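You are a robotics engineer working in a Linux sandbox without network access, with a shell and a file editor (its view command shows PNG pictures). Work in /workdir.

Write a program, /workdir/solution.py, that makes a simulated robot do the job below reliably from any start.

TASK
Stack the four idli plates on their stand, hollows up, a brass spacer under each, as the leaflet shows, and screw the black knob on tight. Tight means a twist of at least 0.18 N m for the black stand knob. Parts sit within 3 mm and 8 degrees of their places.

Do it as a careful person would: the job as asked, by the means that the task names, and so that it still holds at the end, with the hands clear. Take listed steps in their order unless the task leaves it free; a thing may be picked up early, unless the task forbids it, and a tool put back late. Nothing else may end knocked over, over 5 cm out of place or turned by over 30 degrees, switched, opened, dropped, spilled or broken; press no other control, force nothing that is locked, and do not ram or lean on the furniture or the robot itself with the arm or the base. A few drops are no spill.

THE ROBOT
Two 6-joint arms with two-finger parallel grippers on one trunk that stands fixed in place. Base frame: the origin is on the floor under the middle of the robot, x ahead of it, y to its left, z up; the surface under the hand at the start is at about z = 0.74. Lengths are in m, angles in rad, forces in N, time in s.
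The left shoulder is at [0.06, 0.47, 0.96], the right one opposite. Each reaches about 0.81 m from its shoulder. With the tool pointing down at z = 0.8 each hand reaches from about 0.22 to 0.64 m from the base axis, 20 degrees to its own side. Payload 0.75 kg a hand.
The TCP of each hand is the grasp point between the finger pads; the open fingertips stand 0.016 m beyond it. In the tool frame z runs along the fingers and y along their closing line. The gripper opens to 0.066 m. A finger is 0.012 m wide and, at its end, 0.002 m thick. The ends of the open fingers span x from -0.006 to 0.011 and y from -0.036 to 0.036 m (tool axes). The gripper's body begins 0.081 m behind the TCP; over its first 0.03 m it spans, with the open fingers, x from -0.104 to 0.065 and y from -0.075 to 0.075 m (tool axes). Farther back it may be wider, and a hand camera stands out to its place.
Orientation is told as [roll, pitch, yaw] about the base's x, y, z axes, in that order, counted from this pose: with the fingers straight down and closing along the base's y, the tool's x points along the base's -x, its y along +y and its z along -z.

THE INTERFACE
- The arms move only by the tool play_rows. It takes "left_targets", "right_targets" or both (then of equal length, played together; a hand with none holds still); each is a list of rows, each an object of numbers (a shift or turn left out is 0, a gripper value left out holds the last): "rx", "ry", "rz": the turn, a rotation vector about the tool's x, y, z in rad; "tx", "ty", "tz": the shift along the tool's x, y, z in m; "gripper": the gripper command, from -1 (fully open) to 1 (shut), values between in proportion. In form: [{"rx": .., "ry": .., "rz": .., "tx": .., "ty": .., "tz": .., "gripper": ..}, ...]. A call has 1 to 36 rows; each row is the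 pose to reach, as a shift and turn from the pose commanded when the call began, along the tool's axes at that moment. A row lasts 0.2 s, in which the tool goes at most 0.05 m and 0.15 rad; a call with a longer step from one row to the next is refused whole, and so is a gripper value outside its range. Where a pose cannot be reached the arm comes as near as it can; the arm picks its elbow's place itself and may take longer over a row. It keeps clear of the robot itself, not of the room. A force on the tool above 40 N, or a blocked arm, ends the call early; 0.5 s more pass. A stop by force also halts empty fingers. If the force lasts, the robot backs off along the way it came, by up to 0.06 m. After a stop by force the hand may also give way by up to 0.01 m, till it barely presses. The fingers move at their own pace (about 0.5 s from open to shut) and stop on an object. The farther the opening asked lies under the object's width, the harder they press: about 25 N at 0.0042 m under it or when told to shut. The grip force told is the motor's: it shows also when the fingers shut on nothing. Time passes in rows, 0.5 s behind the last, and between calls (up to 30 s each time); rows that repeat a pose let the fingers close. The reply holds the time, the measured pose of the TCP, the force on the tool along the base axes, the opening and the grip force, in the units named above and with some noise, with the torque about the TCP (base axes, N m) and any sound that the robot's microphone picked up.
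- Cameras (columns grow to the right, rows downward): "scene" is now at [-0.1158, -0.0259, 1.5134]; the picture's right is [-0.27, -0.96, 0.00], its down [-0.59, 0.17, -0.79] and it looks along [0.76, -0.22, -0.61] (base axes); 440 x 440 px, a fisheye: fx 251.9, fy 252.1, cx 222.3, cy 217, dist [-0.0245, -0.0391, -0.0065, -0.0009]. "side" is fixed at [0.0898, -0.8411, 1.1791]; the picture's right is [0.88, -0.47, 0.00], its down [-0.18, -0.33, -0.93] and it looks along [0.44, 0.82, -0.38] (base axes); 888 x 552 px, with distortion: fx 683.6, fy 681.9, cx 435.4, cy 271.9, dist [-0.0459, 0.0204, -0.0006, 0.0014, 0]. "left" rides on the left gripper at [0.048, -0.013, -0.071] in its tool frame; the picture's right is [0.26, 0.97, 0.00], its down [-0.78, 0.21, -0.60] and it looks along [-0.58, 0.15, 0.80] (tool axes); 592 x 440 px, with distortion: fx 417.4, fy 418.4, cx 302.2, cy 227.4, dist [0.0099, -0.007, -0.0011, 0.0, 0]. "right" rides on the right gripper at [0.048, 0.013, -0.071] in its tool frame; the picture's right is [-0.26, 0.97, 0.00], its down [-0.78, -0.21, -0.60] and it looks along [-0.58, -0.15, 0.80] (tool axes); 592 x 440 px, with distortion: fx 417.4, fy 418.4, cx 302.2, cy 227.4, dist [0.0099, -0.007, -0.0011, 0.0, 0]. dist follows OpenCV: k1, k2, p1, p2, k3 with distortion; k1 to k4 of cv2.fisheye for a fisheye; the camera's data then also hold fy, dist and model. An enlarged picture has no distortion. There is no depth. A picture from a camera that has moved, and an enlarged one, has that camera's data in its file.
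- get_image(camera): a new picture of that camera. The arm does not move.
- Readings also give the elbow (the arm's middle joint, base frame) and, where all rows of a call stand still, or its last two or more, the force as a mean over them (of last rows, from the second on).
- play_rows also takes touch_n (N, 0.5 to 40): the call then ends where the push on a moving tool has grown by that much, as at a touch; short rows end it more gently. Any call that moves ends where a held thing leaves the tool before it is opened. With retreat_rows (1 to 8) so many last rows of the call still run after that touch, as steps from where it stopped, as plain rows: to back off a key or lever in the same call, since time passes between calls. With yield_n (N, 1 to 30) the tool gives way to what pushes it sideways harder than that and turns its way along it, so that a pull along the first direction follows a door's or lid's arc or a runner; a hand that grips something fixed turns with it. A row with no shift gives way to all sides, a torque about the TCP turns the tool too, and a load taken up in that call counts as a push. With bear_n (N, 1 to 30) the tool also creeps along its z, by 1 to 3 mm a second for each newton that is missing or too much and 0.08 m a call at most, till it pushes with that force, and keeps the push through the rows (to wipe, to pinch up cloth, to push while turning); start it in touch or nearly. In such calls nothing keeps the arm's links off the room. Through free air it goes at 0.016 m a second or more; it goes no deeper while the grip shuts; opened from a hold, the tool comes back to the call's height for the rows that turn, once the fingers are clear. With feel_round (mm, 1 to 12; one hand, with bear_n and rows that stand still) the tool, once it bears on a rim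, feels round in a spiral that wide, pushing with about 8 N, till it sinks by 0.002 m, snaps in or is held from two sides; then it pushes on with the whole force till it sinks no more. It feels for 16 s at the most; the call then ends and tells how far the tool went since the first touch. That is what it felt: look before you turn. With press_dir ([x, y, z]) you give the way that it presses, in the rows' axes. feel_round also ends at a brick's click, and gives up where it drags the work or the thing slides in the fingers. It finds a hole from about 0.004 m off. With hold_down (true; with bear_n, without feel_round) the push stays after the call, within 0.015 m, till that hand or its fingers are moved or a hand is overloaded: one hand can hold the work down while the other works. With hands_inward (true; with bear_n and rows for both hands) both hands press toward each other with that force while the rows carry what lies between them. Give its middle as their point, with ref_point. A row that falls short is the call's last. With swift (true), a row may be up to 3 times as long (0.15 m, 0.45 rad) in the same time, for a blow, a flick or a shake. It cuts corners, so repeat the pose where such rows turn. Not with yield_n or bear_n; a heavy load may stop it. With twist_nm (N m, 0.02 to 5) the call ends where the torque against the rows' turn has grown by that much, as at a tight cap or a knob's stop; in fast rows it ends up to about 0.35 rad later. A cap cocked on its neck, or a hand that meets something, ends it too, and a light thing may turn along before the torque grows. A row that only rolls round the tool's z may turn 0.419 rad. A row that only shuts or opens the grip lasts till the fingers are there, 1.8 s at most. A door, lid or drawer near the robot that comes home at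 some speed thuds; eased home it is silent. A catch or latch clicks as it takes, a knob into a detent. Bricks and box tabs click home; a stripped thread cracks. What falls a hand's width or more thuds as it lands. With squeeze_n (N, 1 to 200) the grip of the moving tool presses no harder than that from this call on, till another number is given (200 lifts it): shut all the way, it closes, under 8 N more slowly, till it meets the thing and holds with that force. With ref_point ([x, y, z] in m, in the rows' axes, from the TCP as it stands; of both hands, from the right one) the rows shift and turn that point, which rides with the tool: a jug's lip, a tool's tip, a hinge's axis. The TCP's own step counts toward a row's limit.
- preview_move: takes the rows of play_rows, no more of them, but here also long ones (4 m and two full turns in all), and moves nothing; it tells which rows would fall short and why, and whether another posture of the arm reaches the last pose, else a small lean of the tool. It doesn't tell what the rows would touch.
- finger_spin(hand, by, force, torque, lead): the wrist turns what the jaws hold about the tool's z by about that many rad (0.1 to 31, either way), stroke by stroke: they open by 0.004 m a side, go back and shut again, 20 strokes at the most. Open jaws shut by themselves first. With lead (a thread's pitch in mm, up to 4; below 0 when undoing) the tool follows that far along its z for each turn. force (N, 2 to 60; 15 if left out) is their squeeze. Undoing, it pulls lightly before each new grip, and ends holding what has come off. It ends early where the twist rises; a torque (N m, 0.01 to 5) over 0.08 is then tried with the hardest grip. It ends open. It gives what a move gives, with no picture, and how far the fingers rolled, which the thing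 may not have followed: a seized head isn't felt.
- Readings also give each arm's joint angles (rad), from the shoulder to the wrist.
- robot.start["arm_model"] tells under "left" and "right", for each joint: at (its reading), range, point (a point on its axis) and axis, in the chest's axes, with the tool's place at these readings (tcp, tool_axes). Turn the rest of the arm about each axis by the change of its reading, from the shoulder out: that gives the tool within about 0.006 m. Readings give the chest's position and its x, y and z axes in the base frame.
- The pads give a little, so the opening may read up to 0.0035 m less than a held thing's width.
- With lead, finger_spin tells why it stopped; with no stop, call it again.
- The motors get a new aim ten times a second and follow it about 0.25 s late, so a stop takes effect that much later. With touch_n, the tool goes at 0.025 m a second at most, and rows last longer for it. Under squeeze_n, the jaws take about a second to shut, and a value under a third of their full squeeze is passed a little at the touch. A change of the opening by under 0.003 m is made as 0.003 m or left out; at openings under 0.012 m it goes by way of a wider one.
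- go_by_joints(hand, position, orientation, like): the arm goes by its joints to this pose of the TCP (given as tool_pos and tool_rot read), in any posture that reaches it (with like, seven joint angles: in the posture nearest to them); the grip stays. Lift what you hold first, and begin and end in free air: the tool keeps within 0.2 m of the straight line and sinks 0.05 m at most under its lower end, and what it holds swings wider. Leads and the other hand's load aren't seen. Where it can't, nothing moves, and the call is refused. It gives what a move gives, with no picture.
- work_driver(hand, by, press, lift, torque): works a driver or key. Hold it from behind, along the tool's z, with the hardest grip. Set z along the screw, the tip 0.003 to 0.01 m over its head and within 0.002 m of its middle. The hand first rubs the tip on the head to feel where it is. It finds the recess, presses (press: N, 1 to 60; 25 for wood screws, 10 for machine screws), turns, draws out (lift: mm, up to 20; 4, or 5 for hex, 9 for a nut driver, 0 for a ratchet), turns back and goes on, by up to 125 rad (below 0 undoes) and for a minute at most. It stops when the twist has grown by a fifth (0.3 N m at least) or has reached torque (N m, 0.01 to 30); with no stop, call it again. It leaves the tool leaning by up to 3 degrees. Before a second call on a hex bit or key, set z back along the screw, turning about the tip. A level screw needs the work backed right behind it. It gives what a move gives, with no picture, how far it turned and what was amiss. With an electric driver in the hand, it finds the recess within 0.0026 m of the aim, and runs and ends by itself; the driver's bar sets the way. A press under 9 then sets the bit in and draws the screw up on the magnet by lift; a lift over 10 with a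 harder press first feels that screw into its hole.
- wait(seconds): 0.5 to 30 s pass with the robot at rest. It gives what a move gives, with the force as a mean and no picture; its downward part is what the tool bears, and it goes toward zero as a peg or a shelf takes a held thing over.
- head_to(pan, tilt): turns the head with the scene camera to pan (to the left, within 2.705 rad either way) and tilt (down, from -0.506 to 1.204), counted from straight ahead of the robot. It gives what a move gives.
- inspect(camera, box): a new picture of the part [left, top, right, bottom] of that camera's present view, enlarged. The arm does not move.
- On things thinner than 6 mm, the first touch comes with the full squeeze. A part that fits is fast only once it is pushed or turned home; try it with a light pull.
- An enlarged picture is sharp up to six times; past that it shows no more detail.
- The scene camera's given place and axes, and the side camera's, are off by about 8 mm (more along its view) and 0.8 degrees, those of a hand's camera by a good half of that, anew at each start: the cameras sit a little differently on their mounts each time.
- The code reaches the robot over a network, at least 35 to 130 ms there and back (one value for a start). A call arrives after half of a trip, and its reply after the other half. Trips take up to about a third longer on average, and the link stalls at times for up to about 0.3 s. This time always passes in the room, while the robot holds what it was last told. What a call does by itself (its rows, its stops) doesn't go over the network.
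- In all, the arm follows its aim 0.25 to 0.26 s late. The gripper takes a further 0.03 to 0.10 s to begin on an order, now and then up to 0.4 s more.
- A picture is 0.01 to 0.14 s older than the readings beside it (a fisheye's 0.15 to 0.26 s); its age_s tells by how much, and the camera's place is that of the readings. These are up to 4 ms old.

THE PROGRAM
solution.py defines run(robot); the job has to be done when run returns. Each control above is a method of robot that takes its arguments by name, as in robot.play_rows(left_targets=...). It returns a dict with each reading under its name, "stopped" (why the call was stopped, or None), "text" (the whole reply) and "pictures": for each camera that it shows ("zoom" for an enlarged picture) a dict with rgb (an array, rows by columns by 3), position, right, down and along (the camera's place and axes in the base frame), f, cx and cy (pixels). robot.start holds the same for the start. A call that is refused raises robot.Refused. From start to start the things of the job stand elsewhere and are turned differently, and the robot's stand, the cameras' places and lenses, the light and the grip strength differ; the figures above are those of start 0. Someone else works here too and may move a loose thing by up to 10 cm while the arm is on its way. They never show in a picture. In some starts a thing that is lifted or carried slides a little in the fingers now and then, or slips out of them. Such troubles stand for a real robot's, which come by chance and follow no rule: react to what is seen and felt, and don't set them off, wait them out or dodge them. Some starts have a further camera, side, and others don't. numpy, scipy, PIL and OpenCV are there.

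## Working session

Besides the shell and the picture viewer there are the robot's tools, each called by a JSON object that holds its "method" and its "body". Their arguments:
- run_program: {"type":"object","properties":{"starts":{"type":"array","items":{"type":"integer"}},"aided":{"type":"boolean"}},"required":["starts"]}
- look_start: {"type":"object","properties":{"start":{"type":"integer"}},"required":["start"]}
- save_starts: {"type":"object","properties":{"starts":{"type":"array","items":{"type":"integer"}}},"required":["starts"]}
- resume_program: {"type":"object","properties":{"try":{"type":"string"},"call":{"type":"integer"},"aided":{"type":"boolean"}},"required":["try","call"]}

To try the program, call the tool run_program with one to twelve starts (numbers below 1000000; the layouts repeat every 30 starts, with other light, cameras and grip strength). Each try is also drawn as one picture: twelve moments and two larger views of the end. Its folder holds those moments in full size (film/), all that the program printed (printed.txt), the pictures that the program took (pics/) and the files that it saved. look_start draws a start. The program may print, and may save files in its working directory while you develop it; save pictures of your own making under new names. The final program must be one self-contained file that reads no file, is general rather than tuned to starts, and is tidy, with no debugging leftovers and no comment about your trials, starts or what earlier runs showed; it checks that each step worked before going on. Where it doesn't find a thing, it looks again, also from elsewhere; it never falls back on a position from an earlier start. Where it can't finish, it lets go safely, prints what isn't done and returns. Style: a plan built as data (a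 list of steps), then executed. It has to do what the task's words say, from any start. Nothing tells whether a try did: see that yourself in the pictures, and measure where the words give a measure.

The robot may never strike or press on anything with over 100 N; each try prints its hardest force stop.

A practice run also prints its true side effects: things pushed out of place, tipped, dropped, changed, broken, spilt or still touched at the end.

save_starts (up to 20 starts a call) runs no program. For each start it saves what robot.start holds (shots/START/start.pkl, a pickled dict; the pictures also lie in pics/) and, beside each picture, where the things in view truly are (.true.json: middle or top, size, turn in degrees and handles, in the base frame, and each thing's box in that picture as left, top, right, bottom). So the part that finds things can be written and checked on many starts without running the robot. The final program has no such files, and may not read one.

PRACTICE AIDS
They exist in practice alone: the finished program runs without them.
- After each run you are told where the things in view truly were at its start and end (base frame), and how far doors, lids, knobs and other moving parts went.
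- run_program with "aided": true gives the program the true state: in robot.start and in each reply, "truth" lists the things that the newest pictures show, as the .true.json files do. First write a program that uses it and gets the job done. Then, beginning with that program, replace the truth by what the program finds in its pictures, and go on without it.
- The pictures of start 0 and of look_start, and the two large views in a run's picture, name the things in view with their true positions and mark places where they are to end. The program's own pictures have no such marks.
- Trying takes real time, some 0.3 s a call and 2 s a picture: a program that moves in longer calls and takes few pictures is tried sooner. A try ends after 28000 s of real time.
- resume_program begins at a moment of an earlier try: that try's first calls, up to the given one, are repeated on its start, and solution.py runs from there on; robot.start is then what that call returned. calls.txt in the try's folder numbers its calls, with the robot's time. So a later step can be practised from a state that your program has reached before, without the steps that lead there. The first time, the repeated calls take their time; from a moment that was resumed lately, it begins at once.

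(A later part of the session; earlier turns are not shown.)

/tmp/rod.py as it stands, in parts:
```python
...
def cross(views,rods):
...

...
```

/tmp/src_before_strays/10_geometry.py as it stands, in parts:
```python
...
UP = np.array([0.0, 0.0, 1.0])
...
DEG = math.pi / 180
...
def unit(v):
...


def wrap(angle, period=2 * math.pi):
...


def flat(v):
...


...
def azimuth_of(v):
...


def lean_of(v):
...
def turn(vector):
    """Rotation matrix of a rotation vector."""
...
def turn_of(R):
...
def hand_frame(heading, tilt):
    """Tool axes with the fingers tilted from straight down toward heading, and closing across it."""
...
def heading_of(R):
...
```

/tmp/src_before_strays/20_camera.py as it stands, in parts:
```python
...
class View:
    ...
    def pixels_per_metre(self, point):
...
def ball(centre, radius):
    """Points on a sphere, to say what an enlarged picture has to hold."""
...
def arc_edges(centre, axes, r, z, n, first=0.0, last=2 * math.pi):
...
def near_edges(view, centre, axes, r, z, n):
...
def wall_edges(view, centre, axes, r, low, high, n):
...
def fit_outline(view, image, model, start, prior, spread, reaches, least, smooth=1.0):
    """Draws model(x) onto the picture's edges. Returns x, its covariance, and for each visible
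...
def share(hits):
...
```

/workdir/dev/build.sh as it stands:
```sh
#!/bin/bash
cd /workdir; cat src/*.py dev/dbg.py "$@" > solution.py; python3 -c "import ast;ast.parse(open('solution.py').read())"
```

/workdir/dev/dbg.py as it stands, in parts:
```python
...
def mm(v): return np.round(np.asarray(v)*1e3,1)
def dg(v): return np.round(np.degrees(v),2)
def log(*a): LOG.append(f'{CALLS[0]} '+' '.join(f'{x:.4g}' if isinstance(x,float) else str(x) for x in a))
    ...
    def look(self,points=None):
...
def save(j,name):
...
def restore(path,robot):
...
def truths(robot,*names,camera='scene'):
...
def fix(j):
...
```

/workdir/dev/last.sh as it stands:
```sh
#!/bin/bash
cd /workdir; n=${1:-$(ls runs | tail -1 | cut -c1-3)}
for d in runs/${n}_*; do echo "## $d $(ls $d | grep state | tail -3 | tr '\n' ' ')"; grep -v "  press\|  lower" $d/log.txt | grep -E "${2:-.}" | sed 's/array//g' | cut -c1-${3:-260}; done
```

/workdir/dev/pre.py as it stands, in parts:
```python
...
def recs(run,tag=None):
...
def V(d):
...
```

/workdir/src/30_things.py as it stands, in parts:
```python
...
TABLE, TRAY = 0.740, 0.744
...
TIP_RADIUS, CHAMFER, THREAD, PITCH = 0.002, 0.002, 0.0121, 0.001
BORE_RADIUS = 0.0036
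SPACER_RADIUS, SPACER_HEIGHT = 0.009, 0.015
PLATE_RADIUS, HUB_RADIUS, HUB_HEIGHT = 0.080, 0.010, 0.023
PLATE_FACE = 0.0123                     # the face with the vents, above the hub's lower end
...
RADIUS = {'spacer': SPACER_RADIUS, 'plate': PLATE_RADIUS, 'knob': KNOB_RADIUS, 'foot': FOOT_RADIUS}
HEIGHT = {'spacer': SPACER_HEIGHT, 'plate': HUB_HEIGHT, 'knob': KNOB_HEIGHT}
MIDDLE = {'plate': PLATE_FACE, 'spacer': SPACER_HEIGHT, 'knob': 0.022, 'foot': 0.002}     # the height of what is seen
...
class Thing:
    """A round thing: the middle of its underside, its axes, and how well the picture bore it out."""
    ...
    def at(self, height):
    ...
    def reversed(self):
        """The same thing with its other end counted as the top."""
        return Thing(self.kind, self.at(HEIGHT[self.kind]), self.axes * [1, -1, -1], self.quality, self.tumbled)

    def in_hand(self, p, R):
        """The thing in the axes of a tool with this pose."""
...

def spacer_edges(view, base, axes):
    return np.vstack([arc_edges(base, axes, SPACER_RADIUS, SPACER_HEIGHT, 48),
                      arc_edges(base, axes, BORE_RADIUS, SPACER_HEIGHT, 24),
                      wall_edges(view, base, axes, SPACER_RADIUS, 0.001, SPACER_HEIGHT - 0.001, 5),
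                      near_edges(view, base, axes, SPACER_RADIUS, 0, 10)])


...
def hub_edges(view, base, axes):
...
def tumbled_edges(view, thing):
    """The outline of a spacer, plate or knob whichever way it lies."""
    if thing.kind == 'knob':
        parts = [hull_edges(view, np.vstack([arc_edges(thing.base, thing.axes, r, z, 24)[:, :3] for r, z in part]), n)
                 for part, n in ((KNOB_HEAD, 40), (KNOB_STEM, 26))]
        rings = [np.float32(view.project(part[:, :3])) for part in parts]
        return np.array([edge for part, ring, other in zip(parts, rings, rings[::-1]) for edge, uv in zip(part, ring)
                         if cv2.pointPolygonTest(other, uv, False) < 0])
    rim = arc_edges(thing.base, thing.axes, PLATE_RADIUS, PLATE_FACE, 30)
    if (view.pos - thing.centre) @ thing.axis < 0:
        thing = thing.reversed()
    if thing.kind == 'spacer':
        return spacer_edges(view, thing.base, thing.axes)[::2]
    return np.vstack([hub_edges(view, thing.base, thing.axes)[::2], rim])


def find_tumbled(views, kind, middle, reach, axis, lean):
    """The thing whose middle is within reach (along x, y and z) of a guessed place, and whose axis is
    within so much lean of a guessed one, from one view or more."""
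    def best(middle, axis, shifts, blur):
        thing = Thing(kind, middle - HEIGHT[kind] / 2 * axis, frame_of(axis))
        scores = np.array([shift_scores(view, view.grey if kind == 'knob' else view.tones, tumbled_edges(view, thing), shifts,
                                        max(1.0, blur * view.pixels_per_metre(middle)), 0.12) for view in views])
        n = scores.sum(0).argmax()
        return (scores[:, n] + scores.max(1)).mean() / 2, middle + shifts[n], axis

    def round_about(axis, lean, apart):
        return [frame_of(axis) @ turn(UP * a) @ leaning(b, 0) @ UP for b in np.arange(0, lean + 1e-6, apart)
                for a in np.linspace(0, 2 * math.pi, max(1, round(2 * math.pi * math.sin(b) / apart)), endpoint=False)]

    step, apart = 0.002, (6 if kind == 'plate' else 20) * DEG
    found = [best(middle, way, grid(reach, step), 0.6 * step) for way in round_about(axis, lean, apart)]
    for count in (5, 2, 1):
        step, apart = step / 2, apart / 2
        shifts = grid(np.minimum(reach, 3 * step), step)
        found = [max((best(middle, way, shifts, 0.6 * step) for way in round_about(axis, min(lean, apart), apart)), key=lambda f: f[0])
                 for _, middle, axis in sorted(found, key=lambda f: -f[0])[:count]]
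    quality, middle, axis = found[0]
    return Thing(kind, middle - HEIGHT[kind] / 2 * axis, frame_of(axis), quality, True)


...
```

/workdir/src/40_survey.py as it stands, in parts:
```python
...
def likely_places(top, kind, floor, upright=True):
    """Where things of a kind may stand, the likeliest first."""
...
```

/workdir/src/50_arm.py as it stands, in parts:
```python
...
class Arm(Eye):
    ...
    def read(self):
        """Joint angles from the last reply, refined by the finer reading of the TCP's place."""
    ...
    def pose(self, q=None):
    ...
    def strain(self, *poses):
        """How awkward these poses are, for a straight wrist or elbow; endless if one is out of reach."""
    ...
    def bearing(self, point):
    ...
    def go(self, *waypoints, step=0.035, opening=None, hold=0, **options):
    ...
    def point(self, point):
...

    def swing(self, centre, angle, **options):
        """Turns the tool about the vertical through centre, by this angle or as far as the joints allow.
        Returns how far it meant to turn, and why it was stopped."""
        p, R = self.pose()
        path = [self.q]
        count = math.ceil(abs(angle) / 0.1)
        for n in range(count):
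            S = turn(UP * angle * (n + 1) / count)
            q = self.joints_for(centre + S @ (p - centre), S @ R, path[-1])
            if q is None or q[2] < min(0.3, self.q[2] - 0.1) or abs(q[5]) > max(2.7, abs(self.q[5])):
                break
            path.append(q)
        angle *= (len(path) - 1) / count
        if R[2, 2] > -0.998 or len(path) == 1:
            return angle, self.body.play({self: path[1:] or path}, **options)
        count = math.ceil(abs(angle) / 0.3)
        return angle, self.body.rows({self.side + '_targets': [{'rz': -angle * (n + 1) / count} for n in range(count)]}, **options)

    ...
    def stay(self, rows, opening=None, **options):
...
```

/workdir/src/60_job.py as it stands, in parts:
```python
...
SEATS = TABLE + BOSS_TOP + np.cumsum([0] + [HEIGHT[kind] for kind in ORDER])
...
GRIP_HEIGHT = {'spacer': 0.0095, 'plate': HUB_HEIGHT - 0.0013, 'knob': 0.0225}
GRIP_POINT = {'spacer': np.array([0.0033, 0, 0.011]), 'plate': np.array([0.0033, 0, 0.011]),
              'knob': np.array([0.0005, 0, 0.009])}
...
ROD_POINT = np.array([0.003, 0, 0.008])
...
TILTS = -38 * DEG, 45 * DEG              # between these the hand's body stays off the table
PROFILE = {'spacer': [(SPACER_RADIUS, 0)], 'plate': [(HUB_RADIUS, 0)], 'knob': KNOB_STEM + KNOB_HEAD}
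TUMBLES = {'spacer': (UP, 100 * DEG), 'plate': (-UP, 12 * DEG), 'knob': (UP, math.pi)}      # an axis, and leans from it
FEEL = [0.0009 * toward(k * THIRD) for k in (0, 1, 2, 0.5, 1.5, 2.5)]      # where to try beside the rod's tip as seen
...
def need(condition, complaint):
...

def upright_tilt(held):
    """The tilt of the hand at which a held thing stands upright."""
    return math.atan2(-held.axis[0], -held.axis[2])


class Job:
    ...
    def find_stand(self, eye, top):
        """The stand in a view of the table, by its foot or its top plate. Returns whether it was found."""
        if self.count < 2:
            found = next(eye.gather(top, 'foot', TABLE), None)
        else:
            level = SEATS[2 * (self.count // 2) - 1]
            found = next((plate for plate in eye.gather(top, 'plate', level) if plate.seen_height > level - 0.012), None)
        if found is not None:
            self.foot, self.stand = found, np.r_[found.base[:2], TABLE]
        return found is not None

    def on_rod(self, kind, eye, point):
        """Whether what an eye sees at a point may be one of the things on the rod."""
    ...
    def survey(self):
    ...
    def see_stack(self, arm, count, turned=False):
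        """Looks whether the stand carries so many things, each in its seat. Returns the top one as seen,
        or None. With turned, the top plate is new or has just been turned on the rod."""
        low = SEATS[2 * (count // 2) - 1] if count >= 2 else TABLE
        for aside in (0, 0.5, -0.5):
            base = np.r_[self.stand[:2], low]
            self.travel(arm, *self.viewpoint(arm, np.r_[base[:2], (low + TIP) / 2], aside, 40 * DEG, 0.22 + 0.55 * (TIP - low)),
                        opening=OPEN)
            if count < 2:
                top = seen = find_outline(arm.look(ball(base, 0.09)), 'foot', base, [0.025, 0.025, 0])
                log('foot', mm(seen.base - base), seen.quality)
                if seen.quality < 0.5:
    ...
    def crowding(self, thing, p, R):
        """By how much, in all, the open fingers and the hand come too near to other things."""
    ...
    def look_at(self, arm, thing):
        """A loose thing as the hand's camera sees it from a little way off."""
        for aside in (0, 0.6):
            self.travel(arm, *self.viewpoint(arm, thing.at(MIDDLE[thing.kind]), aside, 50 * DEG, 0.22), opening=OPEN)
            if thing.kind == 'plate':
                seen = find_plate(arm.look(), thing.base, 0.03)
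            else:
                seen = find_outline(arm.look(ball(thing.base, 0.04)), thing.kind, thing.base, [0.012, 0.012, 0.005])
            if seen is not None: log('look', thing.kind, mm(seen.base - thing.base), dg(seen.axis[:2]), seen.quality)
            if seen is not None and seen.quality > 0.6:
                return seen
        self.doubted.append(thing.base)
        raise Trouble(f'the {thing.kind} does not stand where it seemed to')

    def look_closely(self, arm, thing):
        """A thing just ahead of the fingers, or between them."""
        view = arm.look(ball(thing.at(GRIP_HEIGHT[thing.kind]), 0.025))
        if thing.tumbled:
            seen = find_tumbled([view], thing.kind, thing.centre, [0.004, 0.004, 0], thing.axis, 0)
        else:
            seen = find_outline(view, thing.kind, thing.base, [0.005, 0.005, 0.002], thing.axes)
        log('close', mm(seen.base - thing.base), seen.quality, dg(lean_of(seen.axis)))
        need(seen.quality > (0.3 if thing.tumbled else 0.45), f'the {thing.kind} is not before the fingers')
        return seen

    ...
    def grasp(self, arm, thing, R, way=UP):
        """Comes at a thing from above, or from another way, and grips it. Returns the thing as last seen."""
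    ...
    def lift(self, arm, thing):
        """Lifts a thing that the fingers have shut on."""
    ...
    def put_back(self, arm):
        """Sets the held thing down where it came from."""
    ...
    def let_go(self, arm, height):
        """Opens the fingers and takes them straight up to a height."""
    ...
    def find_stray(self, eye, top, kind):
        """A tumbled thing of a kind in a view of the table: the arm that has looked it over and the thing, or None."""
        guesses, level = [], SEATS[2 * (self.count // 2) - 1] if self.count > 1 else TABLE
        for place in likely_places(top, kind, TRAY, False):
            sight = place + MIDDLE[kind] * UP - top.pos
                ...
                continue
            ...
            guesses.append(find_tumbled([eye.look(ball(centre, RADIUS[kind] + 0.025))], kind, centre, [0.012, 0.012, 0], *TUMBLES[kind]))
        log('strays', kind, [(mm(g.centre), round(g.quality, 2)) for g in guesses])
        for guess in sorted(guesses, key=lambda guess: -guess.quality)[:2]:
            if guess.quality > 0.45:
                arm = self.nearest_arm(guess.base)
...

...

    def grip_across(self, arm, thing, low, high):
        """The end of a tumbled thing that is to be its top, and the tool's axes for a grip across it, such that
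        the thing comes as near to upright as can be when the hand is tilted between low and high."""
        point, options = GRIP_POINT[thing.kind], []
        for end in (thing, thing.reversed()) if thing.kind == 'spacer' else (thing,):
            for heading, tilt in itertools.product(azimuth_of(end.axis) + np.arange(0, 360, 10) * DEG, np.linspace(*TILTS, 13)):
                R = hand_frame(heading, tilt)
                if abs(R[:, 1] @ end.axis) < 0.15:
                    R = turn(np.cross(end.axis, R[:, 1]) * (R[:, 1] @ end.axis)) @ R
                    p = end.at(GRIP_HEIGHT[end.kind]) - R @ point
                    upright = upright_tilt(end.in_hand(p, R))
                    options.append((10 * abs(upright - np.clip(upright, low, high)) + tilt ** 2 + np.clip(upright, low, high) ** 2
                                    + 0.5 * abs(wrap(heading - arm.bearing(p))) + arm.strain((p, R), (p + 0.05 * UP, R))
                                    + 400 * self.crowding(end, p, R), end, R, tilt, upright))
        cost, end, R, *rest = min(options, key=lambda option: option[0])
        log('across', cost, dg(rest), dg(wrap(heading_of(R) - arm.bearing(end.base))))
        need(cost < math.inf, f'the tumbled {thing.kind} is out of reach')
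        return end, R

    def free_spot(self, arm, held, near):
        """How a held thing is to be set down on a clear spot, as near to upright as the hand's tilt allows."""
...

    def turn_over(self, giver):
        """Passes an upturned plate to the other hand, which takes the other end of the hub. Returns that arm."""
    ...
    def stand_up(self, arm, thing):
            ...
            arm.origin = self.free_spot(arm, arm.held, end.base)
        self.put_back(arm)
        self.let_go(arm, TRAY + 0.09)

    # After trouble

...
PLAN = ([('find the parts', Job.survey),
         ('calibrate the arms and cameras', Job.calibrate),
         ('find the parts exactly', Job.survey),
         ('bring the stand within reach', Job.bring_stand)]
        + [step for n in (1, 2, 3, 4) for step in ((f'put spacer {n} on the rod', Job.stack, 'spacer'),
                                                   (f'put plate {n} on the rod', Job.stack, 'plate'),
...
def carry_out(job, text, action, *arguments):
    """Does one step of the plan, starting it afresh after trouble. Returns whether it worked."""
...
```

```bash
cd /workdir && python3 - <<'EOF'
p='src/30_things.py'; s=open(p).read()
s=s.replace("BORE_RADIUS = 0.0036\n","BORE_RADIUS, MOUTH_RADIUS = 0.0036, 0.0048       # a bore widens at its lower end\n")
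s=s.replace('''def spacer_edges(view, base, axes):
    return np.vstack([arc_edges(base, axes, SPACER_RADIUS, SPACER_HEIGHT, 48),
                      arc_edges(base, axes, BORE_RADIUS, SPACER_HEIGHT, 24),
''','''def spacer_edges(view, base, axes, bore=BORE_RADIUS):
    return np.vstack([arc_edges(base, axes, SPACER_RADIUS, SPACER_HEIGHT, 48),
                      arc_edges(base, axes, bore, SPACER_HEIGHT, 24),
''')
old=s[s.index("    rim = arc_edges(thing.base, thing.axes, PLATE_RADIUS"):s.index("def find_tumbled")]
new='''    end, bore = (thing, BORE_RADIUS) if (view.pos - thing.centre) @ thing.axis > 0 else (thing.reversed(), MOUTH_RADIUS)
    if thing.kind == 'spacer':
        return np.vstack([arc_edges(end.base, end.axes, r, SPACER_HEIGHT, 20) for r in (bore, SPACER_RADIUS)]
                         + [wall_edges(view, end.base, end.axes, SPACER_RADIUS, 0.001, SPACER_HEIGHT - 0.001, 6),
                            near_edges(view, end.base, end.axes, SPACER_RADIUS, 0, 10)])
    return np.vstack([hub_edges(view, end.base, end.axes)[::2], arc_edges(thing.base, thing.axes, PLATE_RADIUS, PLATE_FACE, 30)])


'''
s=s.replace(old,new)
s=s.replace('''def spacer_edges(view, base, axes, bore=BORE_RADIUS):
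    return np.vstack([arc_edges(base, axes, SPACER_RADIUS, SPACER_HEIGHT, 48),
                      arc_edges(base, axes, bore, SPACER_HEIGHT, 24),
''','''def spacer_edges(view, base, axes):
    return np.vstack([arc_edges(base, axes, SPACER_RADIUS, SPACER_HEIGHT, 48),
                      arc_edges(base, axes, BORE_RADIUS, SPACER_HEIGHT, 24),
''')
open(p,'w').write(s)
EOF
cat > /tmp/v.py <<'EOF'
exec(open('/workdir/dev/pre.py').read())
TUMBLES['spacer']=(UP,math.pi)
def sharp(view,t,least):
    e=tumbled_edges(view,t); smooth=max(1.0,0.0003*view.pixels_per_metre(t.centre))
    im=view.grey if t.kind=='knob' else view.tones
    return share(fit_outline(view,im,lambda x:e+np.r_[x,np.zeros(6)],np.zeros(3),np.zeros(3),[0.003]*3,(4*smooth,2*smooth),least,smooth)[2])
for run in ('025','026','031','034'):
    R=recs(run,'look_over')[:8]
    for a,b in zip(R[::2],R[1::2]):
        g=a['loc']['guess']; g=Thing(g['kind'],g['base'],g['axes']); c=g.centre
        if c[1]>0.4: c=np.array([0.338,0.409,0.766])
        vs=[V(a),V(b)]; t0=time.time(); t=find_tumbled(vs,g.kind,c,[0.014]*3,*TUMBLES[g.kind])
        print(run,g.kind,mm(t.centre),dg(lean_of(t.axis)),dg(azimuth_of(t.axis)),round(t.quality,2),[round(sharp(v,t,0.04),2) for v in vs],round(time.time()-t0,1))
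    for a in recs(run,'find_stray')[:12]:
        kind=a['loc']['kind']; v=V(a); t0=time.time(); t=find_tumbled([v],kind,a['loc']['centre'],[0.012,0.012,0],*TUMBLES[kind])
        print('   ',a['call'],kind,mm(t.centre),round(t.quality,2),round(sharp(v,t,0.04),2),round(v.pixels_per_metre(t.centre)),round(time.time()-t0,1))
EOF
python3 /tmp/v.py
```

```text
025 plate [ 368.5 -341.9  755.7] 180.0 -180.0 0.58 [0.74, 0.65] 2.8
    465 plate [ 369.3 -341.6  755.5] 0.62 0.76 1314 0.4
    466 plate [376.  -41.8 755.5] 0.24 0.27 1649 0.3
    467 plate [ 685.6 -135.4  755.5] 0.25 0.3 1288 0.3
    468 plate [ 292.5 -372.4  755.5] 0.2 0.23 1243 0.3
    469 plate [ 307.2 -266.5  755.5] 0.2 0.24 1450 0.3
026 knob [ 418.4 -300.3  761. ] 96.84 -124.73 0.58 [0.75, 0.78] 3.5
    614 knob [ 411.2 -298.6  758.5] 0.53 0.62 1372 0.3
    615 knob [688.3  30.5 758.5] 0.35 0.43 1302 0.3
    616 knob [580.6 691.6 758.5] 0.37 0.28 731 0.2
    617 knob [ 584.6 -707.4  758.5] 0.37 0.31 707 0.2
    618 knob [ 662.2 -734.2  758.5] 0.36 0.36 652 0.2
    619 knob [ 506.6 -680.   758.5] 0.34 0.49 739 0.3
031 knob [ 426.6 -323.   758.5] 180.0 -90.0 0.57 [0.79, 0.83] 3.3
031 knob [ 366.1 -281.5  760.8] 95.73 167.22 0.58 [0.89, 0.66] 3.3
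    676 knob [ 426.1 -323.5  758.5] 0.76 0.83 1328 0.3
    677 knob [688.3  30.5 758.5] 0.35 0.39 1302 0.3
    678 knob [582.4 691.9 758.5] 0.38 0.33 730 0.2
    679 knob [ 584.3 -692.9  758.5] 0.37 0.36 722 0.2
    680 knob [ 513.5 -679.3  758.5] 0.3 0.3 735 0.2
    681 knob [763.5  -4.3 758.5] 0.28 0.32 1229 0.3
    724 knob [ 367.6 -282.5  758.5] 0.68 0.82 1406 0.3
    725 knob [688.3  30.5 758.5] 0.35 0.39 1302 0.3
    726 knob [581.3 693.6 758.5] 0.36 0.26 730 0.3
    727 knob [ 658.5 -741.2  758.5] 0.4 0.45 647 0.3
    728 knob [ 581.8 -711.3  758.5] 0.38 0.3 701 0.3
    729 knob [ 509.8 -677.8  758.5] 0.35 0.49 738 0.3
034 spacer [ 389.2 -329.7  752.8] 89.28 34.99 0.49 [0.94, 0.97] 9.1
034 spacer [338.  408.8 767. ] 90.45 138.12 0.65 [1.0, 0.97] 10.0
034 spacer [357.6  10.2 790.8] 90.57 101.73 0.47 [0.89, 0.68] 9.3
034 spacer [357.3   9.  792.2] 90.57 101.73 0.61 [0.97, 0.98] 9.8
    256 spacer [ 386.7 -326.9  751.5] 0.61 0.82 1330 0.6
    257 spacer [349.4 418.3 751.5] 0.61 0.69 1130 0.6
    258 spacer [363.4   9.8 782.5] 0.58 0.76 1681 0.7
    259 spacer [ 492.7 -641.7  751.5] 0.46 0.74 817 0.5
    260 spacer [583.4 239.2 751.5] 0.46 0.61 1292 0.6
    261 spacer [543.8 375.9 751.5] 0.46 0.65 1143 0.6
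    279 spacer [361.1  -0.3 782.5] 0.6 0.94 5710 1.7
    280 spacer [360.6   0.5 782.5] 0.6 0.82 5724 2.2
    281 spacer [265.9 270.5 751.5] 0.24 0.83 5107 1.6
    282 spacer [621.3 204.  751.5] 0.33 0.42 4879 1.9
    283 spacer [437.2 183.6 751.5] 0.43 0.58 6230 2.0
    284 spacer [471.9 184.4 751.5] 0.48 0.65 5966 2.1
```

```bash
cd /workdir && python3 - <<'EOF'
p='src/60_job.py'; s=open(p).read()
s=s.replace("TUMBLES = {'spacer': (UP, 100 * DEG), ","TUMBLES = {'spacer': (UP, math.pi), ")
old=s[s.index("        guesses, level = [], SEATS"):s.index("        log('strays'")]
new='''        guesses, plates = [], [thing.at(PLATE_FACE) for thing in self.loose if thing.kind == 'plate']
        if self.count > 1:
            plates.insert(0, np.r_[self.stand[:2], self.level(self.count) + PLATE_FACE])
        for place in likely_places(top, kind, TRAY, False):
            sight = place + MIDDLE[kind] * UP - top.pos
            if self.on_rod(kind, top.pos, top.pos + sight) or any(
                    thing.kind == kind and np.linalg.norm(thing.base - place) < 0.012 for thing in self.loose):
                continue
            for floor in plates * (kind != 'plate') + [place]:
                centre = top.pos + sight * (floor[2] + HEIGHT[kind] / 2 - top.pos[2]) / sight[2]
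                if np.linalg.norm(flat(centre - floor)) < PLATE_RADIUS:
                    break
            guesses.append(find_tumbled([eye.look(ball(centre, RADIUS[kind] + 0.025))], kind, centre, [0.012, 0.012, 0], *TUMBLES[kind]))
'''
s=s.replace(old,new)
s=s.replace("key=lambda guess: -guess.quality)[:2]:","key=lambda guess: -guess.quality)[:3]:")
s=s.replace("if guess.quality > 0.45:","if guess.quality > 0.48:")
s=s.replace("""            level = SEATS[2 * (self.count // 2) - 1]
""","""            level = level_of(self.count)
""")
s=s.replace("self.level(self.count)","level_of(self.count)")
s=s.replace("low = SEATS[2 * (count // 2) - 1] if count >= 2 else TABLE","low = level_of(count)")
s=s.replace('''def upright_tilt(held):''','''def level_of(count):
    """The height of the top plate's underside with so many things on the rod, or the foot's if there is no plate."""
    return SEATS[2 * (count // 2) - 1] if count >= 2 else TABLE


def upright_tilt(held):''')
old=s[s.index("    def grip_across"):s.index("    def free_spot")]
new='''    def grip_across(self, arm, thing, low, high):
        """The tool's axes for a grip across a tumbled thing, such that it comes as near to upright as can be
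        when the hand is tilted between low and high."""
        options = []
        for heading, tilt in itertools.product(azimuth_of(thing.axis) + np.arange(0, 360, 10) * DEG, np.linspace(*TILTS, 13)):
            R = hand_frame(heading, tilt)
            if abs(R[:, 1] @ thing.axis) < 0.15:
                R = turn(np.cross(thing.axis, R[:, 1]) * (R[:, 1] @ thing.axis)) @ R
                p = thing.at(GRIP_HEIGHT[thing.kind]) - R @ GRIP_POINT[thing.kind]
                wanted = upright_tilt(thing.in_hand(p, R))
                end = np.clip(wanted, low, high)
                options.append((10 * abs(wanted - end) + tilt ** 2 + end ** 2 + 0.5 * abs(wrap(heading - arm.bearing(p)))
                                + arm.strain((p, R), (p + 0.05 * UP, R)) + 400 * self.crowding(thing, p, R), R))
        cost, R = min(options, key=lambda option: option[0])
        log('across', cost, dg(math.acos(-R[2, 2])), dg(wrap(heading_of(R) - arm.bearing(thing.base))))
        need(cost < math.inf, f'the tumbled {thing.kind} is out of reach')
        return R

'''
s=s.replace(old,new)
old=s[s.index("        if thing.kind == 'plate':\n            end, R"):s.index("        self.put_back(arm)\n        self.let_go(arm, TRAY + 0.09)\n\n    # After")]
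new='''        if thing.kind == 'plate':
            thing = thing.reversed()
            self.lift(arm, self.grasp(arm, thing, self.grip_across(arm, thing, TILTS[0], -20 * DEG)))
            arm = self.turn_over(arm)
        else:
            R = self.grip_across(arm, thing, *TILTS)
            self.lift(arm, self.grasp(arm, thing, R, unit(UP - R[:, 2])))
            arm.origin = self.free_spot(arm, arm.held, thing.base)
'''
s=s.replace(old,new)
open(p,'w').write(s)
p='src/30_things.py'; s=open(p).read()
s=s.replace("self.axes * [1, -1, -1], self.quality, self.tumbled)","self.axes * [1, -1, -1])")
open(p,'w').write(s)
EOF
cat > dev/s1.py <<'EOF'
@guarded
def run(robot):
    j=fix(restore('/workdir/runs/034_start11/state_0234_mess.pkl',robot))
    j.survey()
    log(carry_out(j,'spacer',Job.stack,'spacer'))
    log(truths(robot,'spacer'))
    save(j,'up')
EOF
dev/build.sh dev/s1.py
```

```text
(no output)
```

{"method": "resume_program", "body": {"try": "034_start11", "call": 234, "aided": true}}

```text
start 11: the program ran to its end; ended at 472 s after 200 calls; force stops 0; side effects: none; picture: runs/035_start11/film.png
truly, at the start (base frame, m): idli stand foot middle [0.521, 0.006, 0.83], turned -111.0 degrees; brass spacer middle [0.33, 0.234, 0.751], turned -89.0 degrees; idli plate middle [0.368, 0.372, 0.755], turned -89.0 degrees; brass spacer middle [0.352, -0.184, 0.751], turned -94.0 degrees; idli plate middle [0.381, -0.323, 0.755], turned -69.0 degrees; brass spacer middle [0.39, 0.235, 0.751], turned -89.0 degrees; idli plate middle [0.542, 0.302, 0.755], turned -39.0 degrees; brass spacer middle [0.412, -0.188, 0.751], turned -94.0 degrees; idli plate middle [0.56, -0.265, 0.755], turned -19.0 degrees; black stand knob middle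 [0.517, -0.39, 0.758], turned -94.0 degrees; orange drying tray middle [0.47, -0.288, 0.746], turned -94.0 degrees; green drying tray middle [0.454, 0.331, 0.746], turned -89.0 degrees
truly, at the end (base frame, m): idli stand foot middle [0.362, -0.039, 0.83], turned -108.0 degrees; brass spacer middle [0.488, 0.139, 0.747], turned 33.0 degrees; idli plate middle [0.369, 0.371, 0.755], turned -89.0 degrees; idli plate middle [0.361, -0.039, 0.782], turned 11.0 degrees; brass spacer middle [0.349, 0.25, 0.751], turned -147.0 degrees; idli plate middle [0.543, 0.302, 0.755], turned -39.0 degrees; brass spacer middle [0.362, -0.038, 0.801], turned 127.0 degrees; idli plate middle [0.56, -0.265, 0.755], turned -19.0 degrees; black stand knob middle [0.517, -0.39, 0.758], turned -94.0 degrees; orange drying tray middle [0.47, -0.288, 0.746], turned -94.0 degrees; green drying tray middle [0.454, 0.331, 0.746], turned -89.0 degrees
```

```bash
cd /workdir && dev/last.sh "" . 250
```

```text
## runs/035_start11 state_0434_up.pkl 
255 survey [362.3 -38.7 740. ] [('plate', ([369.6, 371.5]), 12), ('plate', ([ 559.5, -264. ]), 12), ('plate', ([543.3, 301.3]), 12), ('knob', ([ 516.9, -388.6]), 0.97)]
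261 strays spacer [(([ 386.7, -327.2,  751.5]), 0.62), (([357.7,   9.7, 790.8]), 0.58), (([341.5, 411.2, 763.8]), 0.58), (([ 488.2, -636.2,  751.5]), 0.45), (([571.9, 235.6, 763.8]), 0.46), (([572.2, 235.7, 763.8]), 0.47)]
265 looked over [ 388.9 -329.7  753. ] 89.28 34.99 0.51084256
265 across 3.315 31.08 12.15
267 close [0.2 0.5 0. ] 0.3374 89.28
271 settle [0.5 0.5 0.6]
272 width 0.0157
273 spot [ 340. -350.  740.] 0.04111721 0.04747 2.4 45 12.71
300 survey [362.3 -38.7 740. ] [('spacer', ([ 337.2, -348.8]), 0.95), ('plate', ([369.6, 371.5]), 12), ('plate', ([ 559.6, -263.9]), 12), ('plate', ([543.3, 301.3]), 12), ('knob', ([ 517.1, -388.6]), 0.95)]
305 strays spacer [(([357.8,   9.7, 790.8]), 0.59), (([341.5, 411.2, 763.8]), 0.58), (([ 488.2, -636.7,  751.5]), 0.45), (([570.7, 234.8, 763.8]), 0.46), (([613.2, 481.1, 751.5]), 0.51)]
309 looked over [356.5   9.2 792. ] 90.57 101.7 0.6867
309 across 12.37 45 -20.77
311 close [ 0.5 -1.   0. ] 0.6261 90.57
314 settle [-0.9 -0.1  0.3]
315 width 0.0157
316 spot [490. 140. 740.] 0.047647793 0.1999 2.4 -38 7.42
345 survey [362.4 -39.2 740. ] [('spacer', ([ 337.2, -348.8]), 0.98), ('spacer', ([485.5, 138.4]), 0.87), ('plate', ([369.6, 371.5]), 12), ('plate', ([ 559.6, -263.9]), 12), ('plate', ([543.3, 301.3]), 12), ('knob', ([ 517.1, -388.6]), 0.97)]
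349 strays spacer [(([341.5, 411.2, 763.8]), 0.58), (([ 493. , -641.9,  751.5]), 0.46), (([566.3, 480.4, 751.5]), 0.51), (([571.9, 235.6, 763.8]), 0.46)]
353 looked over [339.5 407.9 765.5] 90.45 138.1 0.5867
353 across 11.93 38 151.3
355 close [-1.   0.2  0. ] 0.5513 90.45
358 settle [ 0.  -0.5 -0. ]
359 width 0.0157
360 spot [350. 250. 740.] 0.041231055 0.1551 2.4 45 7.47
384 survey [362.4 -39.2 740. ] [('spacer', ([350.8, 249.4]), 0.93), ('spacer', ([ 337.2, -348.8]), 0.98), ('spacer', ([485.6, 138.4]), 0.86), ('plate', ([370.6, 371. ]), 12), ('plate', ([ 559.6, -263.9]), 12), ('plate', ([543.4, 301.3]), 12), ('knob'
386 top plate [-0.3  0.6 -1.5] [0.08 0.26] 0.68 12
390 rod [362.4 -36.7] [ 0.2  1.9 -1.5] 0.93356025
392 look spacer [0.  0.3 0.6] [-0.06 -0.01] 0.9783
392 grip 3.436 25.05 -50
394 close [ 0.4 -0.  -0.3] 0.9674 0.17
402 settle [ 0.6 -0.1  0. ]
403 width 0.016
405 held [-0.6  0.4 -0.2] [ 0.55 -0.29 -0.  ] 0.9706 0.016
407 still 0.6429 0.6429 [ 0. -2.]
408 held [ 0.1 -0.   0.1] [ 0.03  0.08 -0.  ] 0.9853 0.016
416 hover [ 0.3 -0.2  0.5]
424 through 0.9867922
432 top plate [ 0.2 -1.8 -1.3] [0.03 0.26] -0.02 12
433 top spacer [ 0.8  1.9 -0.6] 0.8478
433 True
434 [('spacer', [0.488, 0.139, 0.747], 0, 33.0), ('spacer', [0.349, 0.25, 0.751], 0, -147.0), ('spacer', [0.362, -0.038, 0.801], 0, 127.0)]
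```

```bash
cd /workdir && sed -i 's/(0.3 if thing.tumbled else 0.45)/(0.25 if thing.tumbled else 0.45)/' src/60_job.py && sed -n '/def find_tip/,/# Taking a thing up/p' src/60_job.py
```

```text
    def find_tip(self, arm):
        """Takes the bearing of the rod's tip from two sides."""
        need(self.viewer is arm or self.see_stack(arm, self.count), 'the stand is not as it was')
        guess, views = np.r_[self.stand[:2], TIP], []
        for aside in (-0.55, 0.55):
            R = self.least_tilt(arm, guess + 0.02 * UP, aside, [-0.012, 0, 0.05])
            arm.go(*arm.over(guess - R @ [-0.012, 0, 0.05], R, TIP + 0.03))
            views.append(arm.look(ball(guess - 0.008 * UP, 0.024)))
        rod = find_rod(views, guess, min(0.025, TIP - SEATS[self.count] - 0.004), [0.011, 0.011, 0.008])
        log('rod', mm(rod.base[:2]), mm(rod.base - guess), rod.quality)
        need(rod.quality > 0.55, "the rod's tip is not where it should be")
        self.stand, self.rise = np.r_[rod.base[:2], TABLE], rod.base[2] - TIP

    def stand_is_still_there(self):
        """Whether the head sees the rims of the foot and the plates about as well here as anywhere near."""
        view = self.head.look(ball(self.stand + 0.03 * UP, 0.16))
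        rims = [(FOOT_RADIUS, FOOT_RIM)] + [(PLATE_RADIUS, z - TABLE + PLATE_FACE) for z in SEATS[1:self.count:2]]
        edges = np.vstack([near_edges(view, self.stand, LEVEL, r, z, 30) for r, z in rims])
        shifts = grid([0.11, 0.11, 0], 0.002)
        scores = shift_scores(view, view.tones, edges, shifts, 0.0014 * view.pixels_per_metre(self.stand), 0.12)
        here = scores[np.linalg.norm(shifts, axis=1) < 0.009].max()
        log('still', here, scores.max(), mm(shifts[scores.argmax()][:2]))
        return here > 0.8 * scores.max()

    def better_place(self):
        """A free place for the stand that both arms reach well, or None if it is well enough where it is."""
        room = free_room(self.table_view, self.stand, SEATS[self.count] - TABLE)
        spots = np.vstack([self.stand, self.table_view.points[room > FOOT_RADIUS + 0.008]])
        room = np.r_[0.1, room[room > FOOT_RADIUS + 0.008]]
        left, right = (np.linalg.norm((spots - arm.chain.shoulder)[:, :2], axis=1) for arm in self.arms)
        cost = (10 * np.maximum(right - 0.525, 0) + 5 * np.maximum(left - 0.61, 0)
                + 0.3 * np.linalg.norm(spots - self.stand, axis=1) + 3 * np.maximum(0.1 - room, 0))
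        log('place', mm(self.stand), mm(spots[cost.argmin()]), cost[0], cost.min(), left[cost.argmin()], right[cost.argmin()])
        return spots[cost.argmin()] if cost[0] > cost.min() + 0.15 else None

    def bring_stand(self):
        """Lifts the stand a little by its rod and sets it down where both arms reach over it."""
        goal = self.better_place() if self.count < 7 else None
        if goal is None:
            return
        arm = self.nearest_arm(self.stand)
        self.find_tip(arm)
        grip = self.tip - 0.028 * UP
        R = self.least_tilt(arm, grip + 0.04 * UP, 0, ROD_POINT)
        self.viewer = None
        arm.go(*arm.over(grip - R @ ROD_POINT - 0.045 * toward(heading_of(R)), R, TIP + 0.03), opening=0.045)
        arm.go((grip - R @ ROD_POINT, R), step=0.015)
        arm.settle(ROD_POINT, grip, R, 0.001, 0.003)
        arm.stay(3, 0)
        log('rod width', arm.opening, dg(math.acos(-R[2, 2])))
        need(arm.opening > 0.002, 'the fingers missed the rod')
        lift = (0.032 + 0.002 * self.count) * UP
        p, R = arm.pose()
        arm.go((p + lift, R), step=0.008)
        log('lifted', mm(arm.pose()[0] - p))
        p, R = arm.pose()
        arm.go((p + flat(goal - arm.point(ROD_POINT)), R), step=0.01, hold=2)
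        p, R = arm.pose()
        arm.go((p - lift, R), step=0.004, hold=1)
        arm.stay(2, 0.045)
        self.stand = np.r_[arm.point(ROD_POINT)[:2], TABLE]
        p, R = arm.pose()
        arm.go((p - 0.06 * toward(heading_of(R)) + 0.01 * UP, R), step=0.02)
        need(self.see_stack(arm, self.count), 'the stand is not where it was set down')
        log('set down', mm(self.stand - goal))
        need(np.linalg.norm(self.stand - goal) < 0.02, 'the stand is not where it should be')

    # Taking a thing up
```

```bash
cd /workdir && cat > dev/s1.py <<'EOF'
@guarded
def run(robot):
    j=fix(restore('/workdir/runs/022_start11/state_0348_12.pkl',robot))
    j.survey()
    log(truths(robot,'plate','foot'))
    j.due_yaw+=35*DEG
    log(carry_out(j,'stagger',Job.stagger)); log(truths(robot,'plate','foot'))
    j.due_yaw-=35*DEG
    log(carry_out(j,'stagger',Job.stagger)); log(truths(robot,'plate','foot'))
    j.survey()
    old=j.better_place; j.better_place=lambda: j.stand+[0.09,0.04,0]
    log(carry_out(j,'away',Job.bring_stand)); log(truths(robot,'plate','foot'))
    del j.better_place
    save(j,'away')
    j.survey()
    log(carry_out(j,'back',Job.bring_stand)); log(truths(robot,'plate','foot'))
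    save(j,'back')
EOF
dev/build.sh dev/s1.py
```

```text
(no output)
```

{"method": "resume_program", "body": {"try": "022_start11", "call": 348, "aided": true}}

```text
start 11: the program ran to its end; ended at 566 s after 192 calls; force stops 4, the hardest at 40 N; side effects: none; picture: runs/036_start11/film.png
truly, at the start (base frame, m): idli stand foot middle [0.521, 0.006, 0.83], turned -111.0 degrees; brass spacer middle [0.33, 0.234, 0.751], turned -89.0 degrees; idli plate middle [0.368, 0.372, 0.755], turned -89.0 degrees; brass spacer middle [0.352, -0.184, 0.751], turned -94.0 degrees; idli plate middle [0.381, -0.323, 0.755], turned -69.0 degrees; brass spacer middle [0.39, 0.235, 0.751], turned -89.0 degrees; idli plate middle [0.542, 0.302, 0.755], turned -39.0 degrees; brass spacer middle [0.412, -0.188, 0.751], turned -94.0 degrees; idli plate middle [0.56, -0.265, 0.755], turned -19.0 degrees; black stand knob middle [0.517, -0.39, 0.758], turned -94.0 degrees; orange drying tray middle [0.47, -0.288, 0.746], turned -94.0 degrees; green drying tray middle [0.454, 0.331, 0.746], turned -89.0 degrees
truly, at the end (base frame, m): idli stand foot middle [0.375, -0.038, 0.83], turned -104.0 degrees; brass spacer middle [0.375, -0.038, 0.839], turned -54.0 degrees; idli plate middle [0.374, -0.038, 0.858], turned 133.0 degrees; idli plate middle [0.374, -0.038, 0.782], turned 14.0 degrees; brass spacer middle [0.39, 0.235, 0.751], turned -89.0 degrees; idli plate middle [0.542, 0.302, 0.755], turned -39.0 degrees; brass spacer middle [0.374, -0.038, 0.801], turned -34.0 degrees; idli plate middle [0.375, -0.038, 0.82], turned 74.0 degrees; black stand knob middle [0.517, -0.39, 0.758], turned -94.0 degrees; green drying tray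 middle [0.454, 0.331, 0.746], turned -89.0 degrees; orange drying tray middle [0.47, -0.288, 0.746], turned -94.0 degrees
Trouble in the step "back": stopped in row 6 (left hand): the force on the tool passed its limit at 40 N (the readings are from after the stop); the commanded pose is now the measured one
Trouble in the step "back": stopped in row 4 (right hand): the force on the tool passed its limit at 40 N (the readings are from after the stop); the commanded pose is now the measured one
Trouble in the step "back": stopped in row 3 (right hand): the force on the tool passed its limit at 40 N (the readings are from after the stop); the commanded pose is now the measured one
Trouble in the step "back": stopped in row 4 (right hand): the force on the tool passed its limit at 40 N (the readings are from after the stop); the commanded pose is now the measured one
```

```bash
cd /workdir && dev/last.sh "" . 250
```

```text
## runs/036_start11 state_0415_away.pkl state_0540_back.pkl 
359 survey [363.8 -38.4 740. ] [('spacer', ([392.1, 235. ]), 0.93), ('plate', ([543.3, 301.3]), 12), ('knob', ([ 516.9, -388.6]), 0.98)]
360 [('d foot', [0.362, -0.038, 0.83], 0, -108.0), (' plate', [0.363, -0.039, 0.858], 0, 134.0), (' plate', [0.362, -0.038, 0.782], 0, 11.0), (' plate', [0.542, 0.302, 0.755], 0, -39.0), (' plate', [0.362, -0.038, 0.82], 0, 71.0)]
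360 stagger -31.5
362 top plate [-0.4  0.9 -1.6] [0.13 0.2 ] -32.07 12
364 close [0.4 1.  0.2] 0.7361 0.05
366 settle [-0.2  0.7 -0.4]
367 width 0.0192
372 top plate [ 0.2  0.9 -0.8] [-0.03  0.08] -0.63 12
372 stagger -0.63
372 True
373 [('d foot', [0.362, -0.038, 0.83], 0, -108.0), (' plate', [0.362, -0.039, 0.858], 0, 165.0), (' plate', [0.362, -0.038, 0.782], 0, 11.0), (' plate', [0.542, 0.302, 0.755], 0, -39.0), (' plate', [0.362, -0.038, 0.82], 0, 71.0)]
373 stagger 34.37
375 top plate [-0.3 -0.8 -1.4] [0.06 0.18] 34.36 12
377 close [-0.2  0.5  0.4] 0.7083 0.04
379 settle [ 0.2 -0.8  0.8]
380 width 0.0192
385 top plate [-1.9 -1.6 -1.2] [-0.05  0.19] -0.13 12
385 stagger -0.13
385 True
386 [('d foot', [0.36, -0.04, 0.83], 0, -108.0), (' plate', [0.36, -0.041, 0.858], 0, 130.0), (' plate', [0.36, -0.04, 0.782], 0, 11.0), (' plate', [0.542, 0.302, 0.755], 0, -39.0), (' plate', [0.361, -0.04, 0.82], 0, 71.0)]
397 survey [361.  -40.5 740. ] [('spacer', ([392.1, 235. ]), 0.95), ('plate', ([543.3, 301.3]), 12), ('knob', ([ 516.9, -388.6]), 0.98)]
399 top plate [-0.5  0.9 -1.8] [0.12 0.22] -0.1 12
403 rod [361.  -38.1] [ 0.5  1.5 -1.4] 0.8844679
407 rod width 0.0054 30
408 lifted [-3.4 -3.3 22.4]
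414 top plate [-0.9 -1.1 -0.8] [-0.01 -0.06] -1.32 12
414 set down [6.6 4.5 0. ]
414 True
415 [('d foot', [0.456, 0.002, 0.83], 0, -109.0), (' plate', [0.456, 0.002, 0.858], 0, 129.0), (' plate', [0.456, 0.002, 0.782], 0, 10.0), (' plate', [0.542, 0.302, 0.755], 0, -39.0), (' plate', [0.456, 0.003, 0.82], 0, 70.0)]
426 survey [456.5   1.7 740. ] [('spacer', ([392.1, 235. ]), 0.93), ('plate', ([543.3, 301.3]), 12), ('knob', ([ 516.9, -388.6]), 0.98)]
426 place [456.5   1.7 740. ] [358.8 -38.7 740. ] 0.9316 0.03172 0.5901 0.5247
428 top plate [ 0.4 -0.4 -1.4] [-0.1  -0.24] 0.49 12
432 rod [457.5   1.2] [ 0.6 -0.1 -1.2] 0.8504505
436 rod width 0.0058 30
437 lifted [-2.7  3.8 12.5]
438 STOPPED stopped in row 6 (left hand): the force on the tool passed its limit at 40 N (the readings are from after the stop); the commanded pose is now the measured one
438 TROUBLE back stopped in row 6 (left hand): the force on the tool passed its limit at 40 N (the readings are from after the stop); the commanded pose is now the measured one 16
451 survey [425.6  -7.7 740. ] [('spacer', ([392.1, 235. ]), 0.93), ('plate', ([543.3, 301.3]), 12), ('knob', ([ 517. , -388.7]), 0.98)]
451 place [425.6  -7.7 740. ] [358.8 -38.7 740. ] 0.6449 0.0221 0.5901 0.5247
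453 top plate [-0.3  0.9 -1.3] [0.04 0.2 ] 1.09 12
457 rod [425.8  -5.2] [ 0.6  1.6 -4.9] 0.8180764
467 rod width 0.0054 30
468 lifted [-5.5 -6.8  6.9]
469 STOPPED stopped in row 4 (right hand): the force on the tool passed its limit at 40 N (the readings are from after the stop); the commanded pose is now the measured one
469 TROUBLE back stopped in row 4 (right hand): the force on the tool passed its limit at 40 N (the readings are from after the stop); the commanded pose is now the measured one 19
483 survey [409.3 -20.4 740. ] [('spacer', ([392.1, 235. ]), 0.93), ('plate', ([543.3, 301.3]), 12), ('knob', ([ 516.9, -388.7]), 0.97)]
483 place [409.3 -20.4 740. ] [358.8 -38.7 740. ] 0.4448 0.01614 0.5901 0.5247
485 top plate [-0.1  0.9 -1.4] [0.09 0.2 ] 1.58 12
489 rod [409.3 -17.6] [ 0.1  1.9 -1.3] 0.7702373
497 rod width 0.0058 30
498 lifted [-4.9 -5.2  7.9]
499 STOPPED stopped in row 3 (right hand): the force on the tool passed its limit at 40 N (the readings are from after the stop); the commanded pose is now the measured one
499 TROUBLE back stopped in row 3 (right hand): the force on the tool passed its limit at 40 N (the readings are from after the stop); the commanded pose is now the measured one 19
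513 survey [393.2 -30.5 740. ] [('spacer', ([392.1, 235. ]), 0.93), ('plate', ([543.3, 301.3]), 12), ('knob', ([ 516.9, -388.6]), 0.97)]
513 place [393.2 -30.5 740. ] [358.8 -38.7 740. ] 0.266 0.01061 0.5901 0.5247
515 top plate [ 0.1  0.8 -1.2] [0.02 0.22] 0.51 12
519 rod [393.5 -28.5] [ 0.2  1.3 -1.4] 0.89105713
523 rod width 0.0058 30
524 lifted [-4.6 -3.4  8.4]
525 STOPPED stopped in row 4 (right hand): the force on the tool passed its limit at 40 N (the readings are from after the stop); the commanded pose is now the measured one
525 TROUBLE back stopped in row 4 (right hand): the force on the tool passed its limit at 40 N (the readings are from after the stop); the commanded pose is now the measured one 19
539 survey [375.4 -37.8 740. ] [('spacer', ([392.1, 235. ]), 0.93), ('plate', ([543.3, 301.3]), 12), ('knob', ([ 517. , -388.6]), 0.97)]
539 place [375.4 -37.8 740. ] [358.8 -38.7 740. ] 0.1016 0.00501 0.5901 0.5247
539 place [375.4 -37.8 740. ] [358.8 -38.7 740. ] 0.1016 0.00501 0.5901 0.5247
539 True
540 [('d foot', [0.375, -0.038, 0.83], 0, -104.0), (' plate', [0.374, -0.038, 0.858], 0, 133.0), (' plate', [0.374, -0.038, 0.782], 0, 14.0), (' plate', [0.542, 0.302, 0.755], 0, -39.0), (' plate', [0.375, -0.038, 0.82], 0, 74.0)]
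```

```bash
cd /workdir && python3 - <<'EOF'
p='src/60_job.py'; s=open(p).read()
old=s[s.index("        lift = (0.032 + 0.002"):s.index("        arm.stay(2, 0.045)")]
new='''        arm.carry(flat(goal - arm.point(ROD_POINT)), 0.022)
'''
s=s.replace(old,new); open(p,'w').write(s)
p='src/50_arm.py'; s=open(p).read()
s=s.replace('''    def swing(self, centre''','''    def carry(self, shift, lift):
        """Lifts a heavy thing, shifts it and sets it down, making up for the arm's sag under it on the way."""
        start, R = self.pose()
        sag = np.zeros(6)
        for share in (0, 0, 0, 0.5, 1):
            target = start + share * shift + lift * UP
            self.go((target, R), step=0.008, hold=1)
            p, S = self.pose()
            miss = np.r_[target - p, turn_of(R @ S.T)]
            sag += miss
            log('carry', mm(miss[:3]), dg(miss[3:]), self.body.now[self.side + '_force'])
        sag -= miss
        self.go((p - lift * UP - sag[:3], turn(-sag[3:]) @ S), step=0.004, hold=1)
        log('carried', mm(self.pose()[0] - start - shift), dg(turn_of(self.pose()[1] @ R.T)), self.body.now[self.side + '_force'])

    def swing(self, centre''')
open(p,'w').write(s)
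EOF
cat > dev/s1.py <<'EOF'
@guarded
def run(robot):
    j=fix(restore('/workdir/runs/036_start11/state_0415_away.pkl',robot))
    j.survey()
    log(carry_out(j,'back',Job.bring_stand)); log(truths(robot,'plate','foot'))
    j.survey()
    j.better_place=lambda: j.stand+[0.095,0.03,0]
    log(carry_out(j,'away',Job.bring_stand)); log(truths(robot,'plate','foot'))
    j.better_place=lambda: None
    j.survey()
    for step in PLAN[13:]:
        log('=====',step[0]); 
        if not carry_out(j,*step): break
        if 'knob' in step[0] or 'plate' in step[0]:
            f=j.__dict__.pop('better_place'); save(j,'x'); j.better_place=f
    log(truths(robot,'plate','foot','knob'))
EOF
dev/build.sh dev/s1.py
```

```text
(no output)
```

{"method": "resume_program", "body": {"try": "036_start11", "call": 415, "aided": true}}

```text
start 11: the program ran to its end; ended at 594 s after 147 calls; force stops 6, the hardest at 40 N; side effects: id foot is still touched; picture: runs/037_start11/film.png
truly, at the start (base frame, m): idli stand foot middle [0.521, 0.006, 0.83], turned -111.0 degrees; brass spacer middle [0.33, 0.234, 0.751], turned -89.0 degrees; idli plate middle [0.368, 0.372, 0.755], turned -89.0 degrees; brass spacer middle [0.352, -0.184, 0.751], turned -94.0 degrees; idli plate middle [0.381, -0.323, 0.755], turned -69.0 degrees; brass spacer middle [0.39, 0.235, 0.751], turned -89.0 degrees; idli plate middle [0.542, 0.302, 0.755], turned -39.0 degrees; brass spacer middle [0.412, -0.188, 0.751], turned -94.0 degrees; idli plate middle [0.56, -0.265, 0.755], turned -19.0 degrees; black stand knob middle [0.517, -0.39, 0.758], turned -94.0 degrees; orange drying tray middle [0.47, -0.288, 0.746], turned -94.0 degrees; green drying tray middle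 [0.454, 0.331, 0.746], turned -89.0 degrees
truly, at the end (base frame, m): idli stand foot middle [0.414, -0.035, 0.846], turned -116.0 degrees; idli plate middle [0.413, -0.036, 0.875], turned 121.0 degrees; idli plate middle [0.414, -0.035, 0.799], turned 2.0 degrees; brass spacer middle [0.39, 0.235, 0.751], turned -89.0 degrees; idli plate middle [0.542, 0.302, 0.755], turned -39.0 degrees; idli plate middle [0.414, -0.036, 0.837], turned 62.0 degrees; black stand knob middle [0.517, -0.39, 0.758], turned -94.0 degrees; orange drying tray middle [0.47, -0.288, 0.746], turned -94.0 degrees; green drying tray middle [0.454, 0.331, 0.746], turned -89.0 degrees; idli stand leaflet middle [0.78, 0.03, 0.873], turned -90.0 degrees
Trouble in the step "back": stopped in row 4 (left hand): the force on the tool passed its limit at 40 N (the readings are from after the stop); the commanded pose is now the measured one
Trouble in the step "back": stopped in row 3 (right hand): the force on the tool passed its limit at 40 N (the readings are from after the stop); the commanded pose is now the measured one
Trouble in the step "back": stopped in row 2 (right hand): the force on the tool passed its limit at 40 N (the readings are from after the stop); the commanded pose is now the measured one
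Trouble in the step "back": stopped in row 3 (right hand): the force on the tool passed its limit at 40 N (the readings are from after the stop); the commanded pose is now the measured one
Trouble in the step "back": stopped in row 3 (right hand): the force on the tool passed its limit at 40 N (the readings are from after the stop); the commanded pose is now the measured one
, **options):
       ~~~~~~~~~^^^^^^^^^^^^^^^^^^^^
  File "solution.py", line 1036, in rows
    raise Trouble(stopped)
<run_path>.Trouble: stopped in row 5 (right hand): the force on the tool passed its limit at 40 N (the readings are from after the stop); the commanded pose is now the measured one
```

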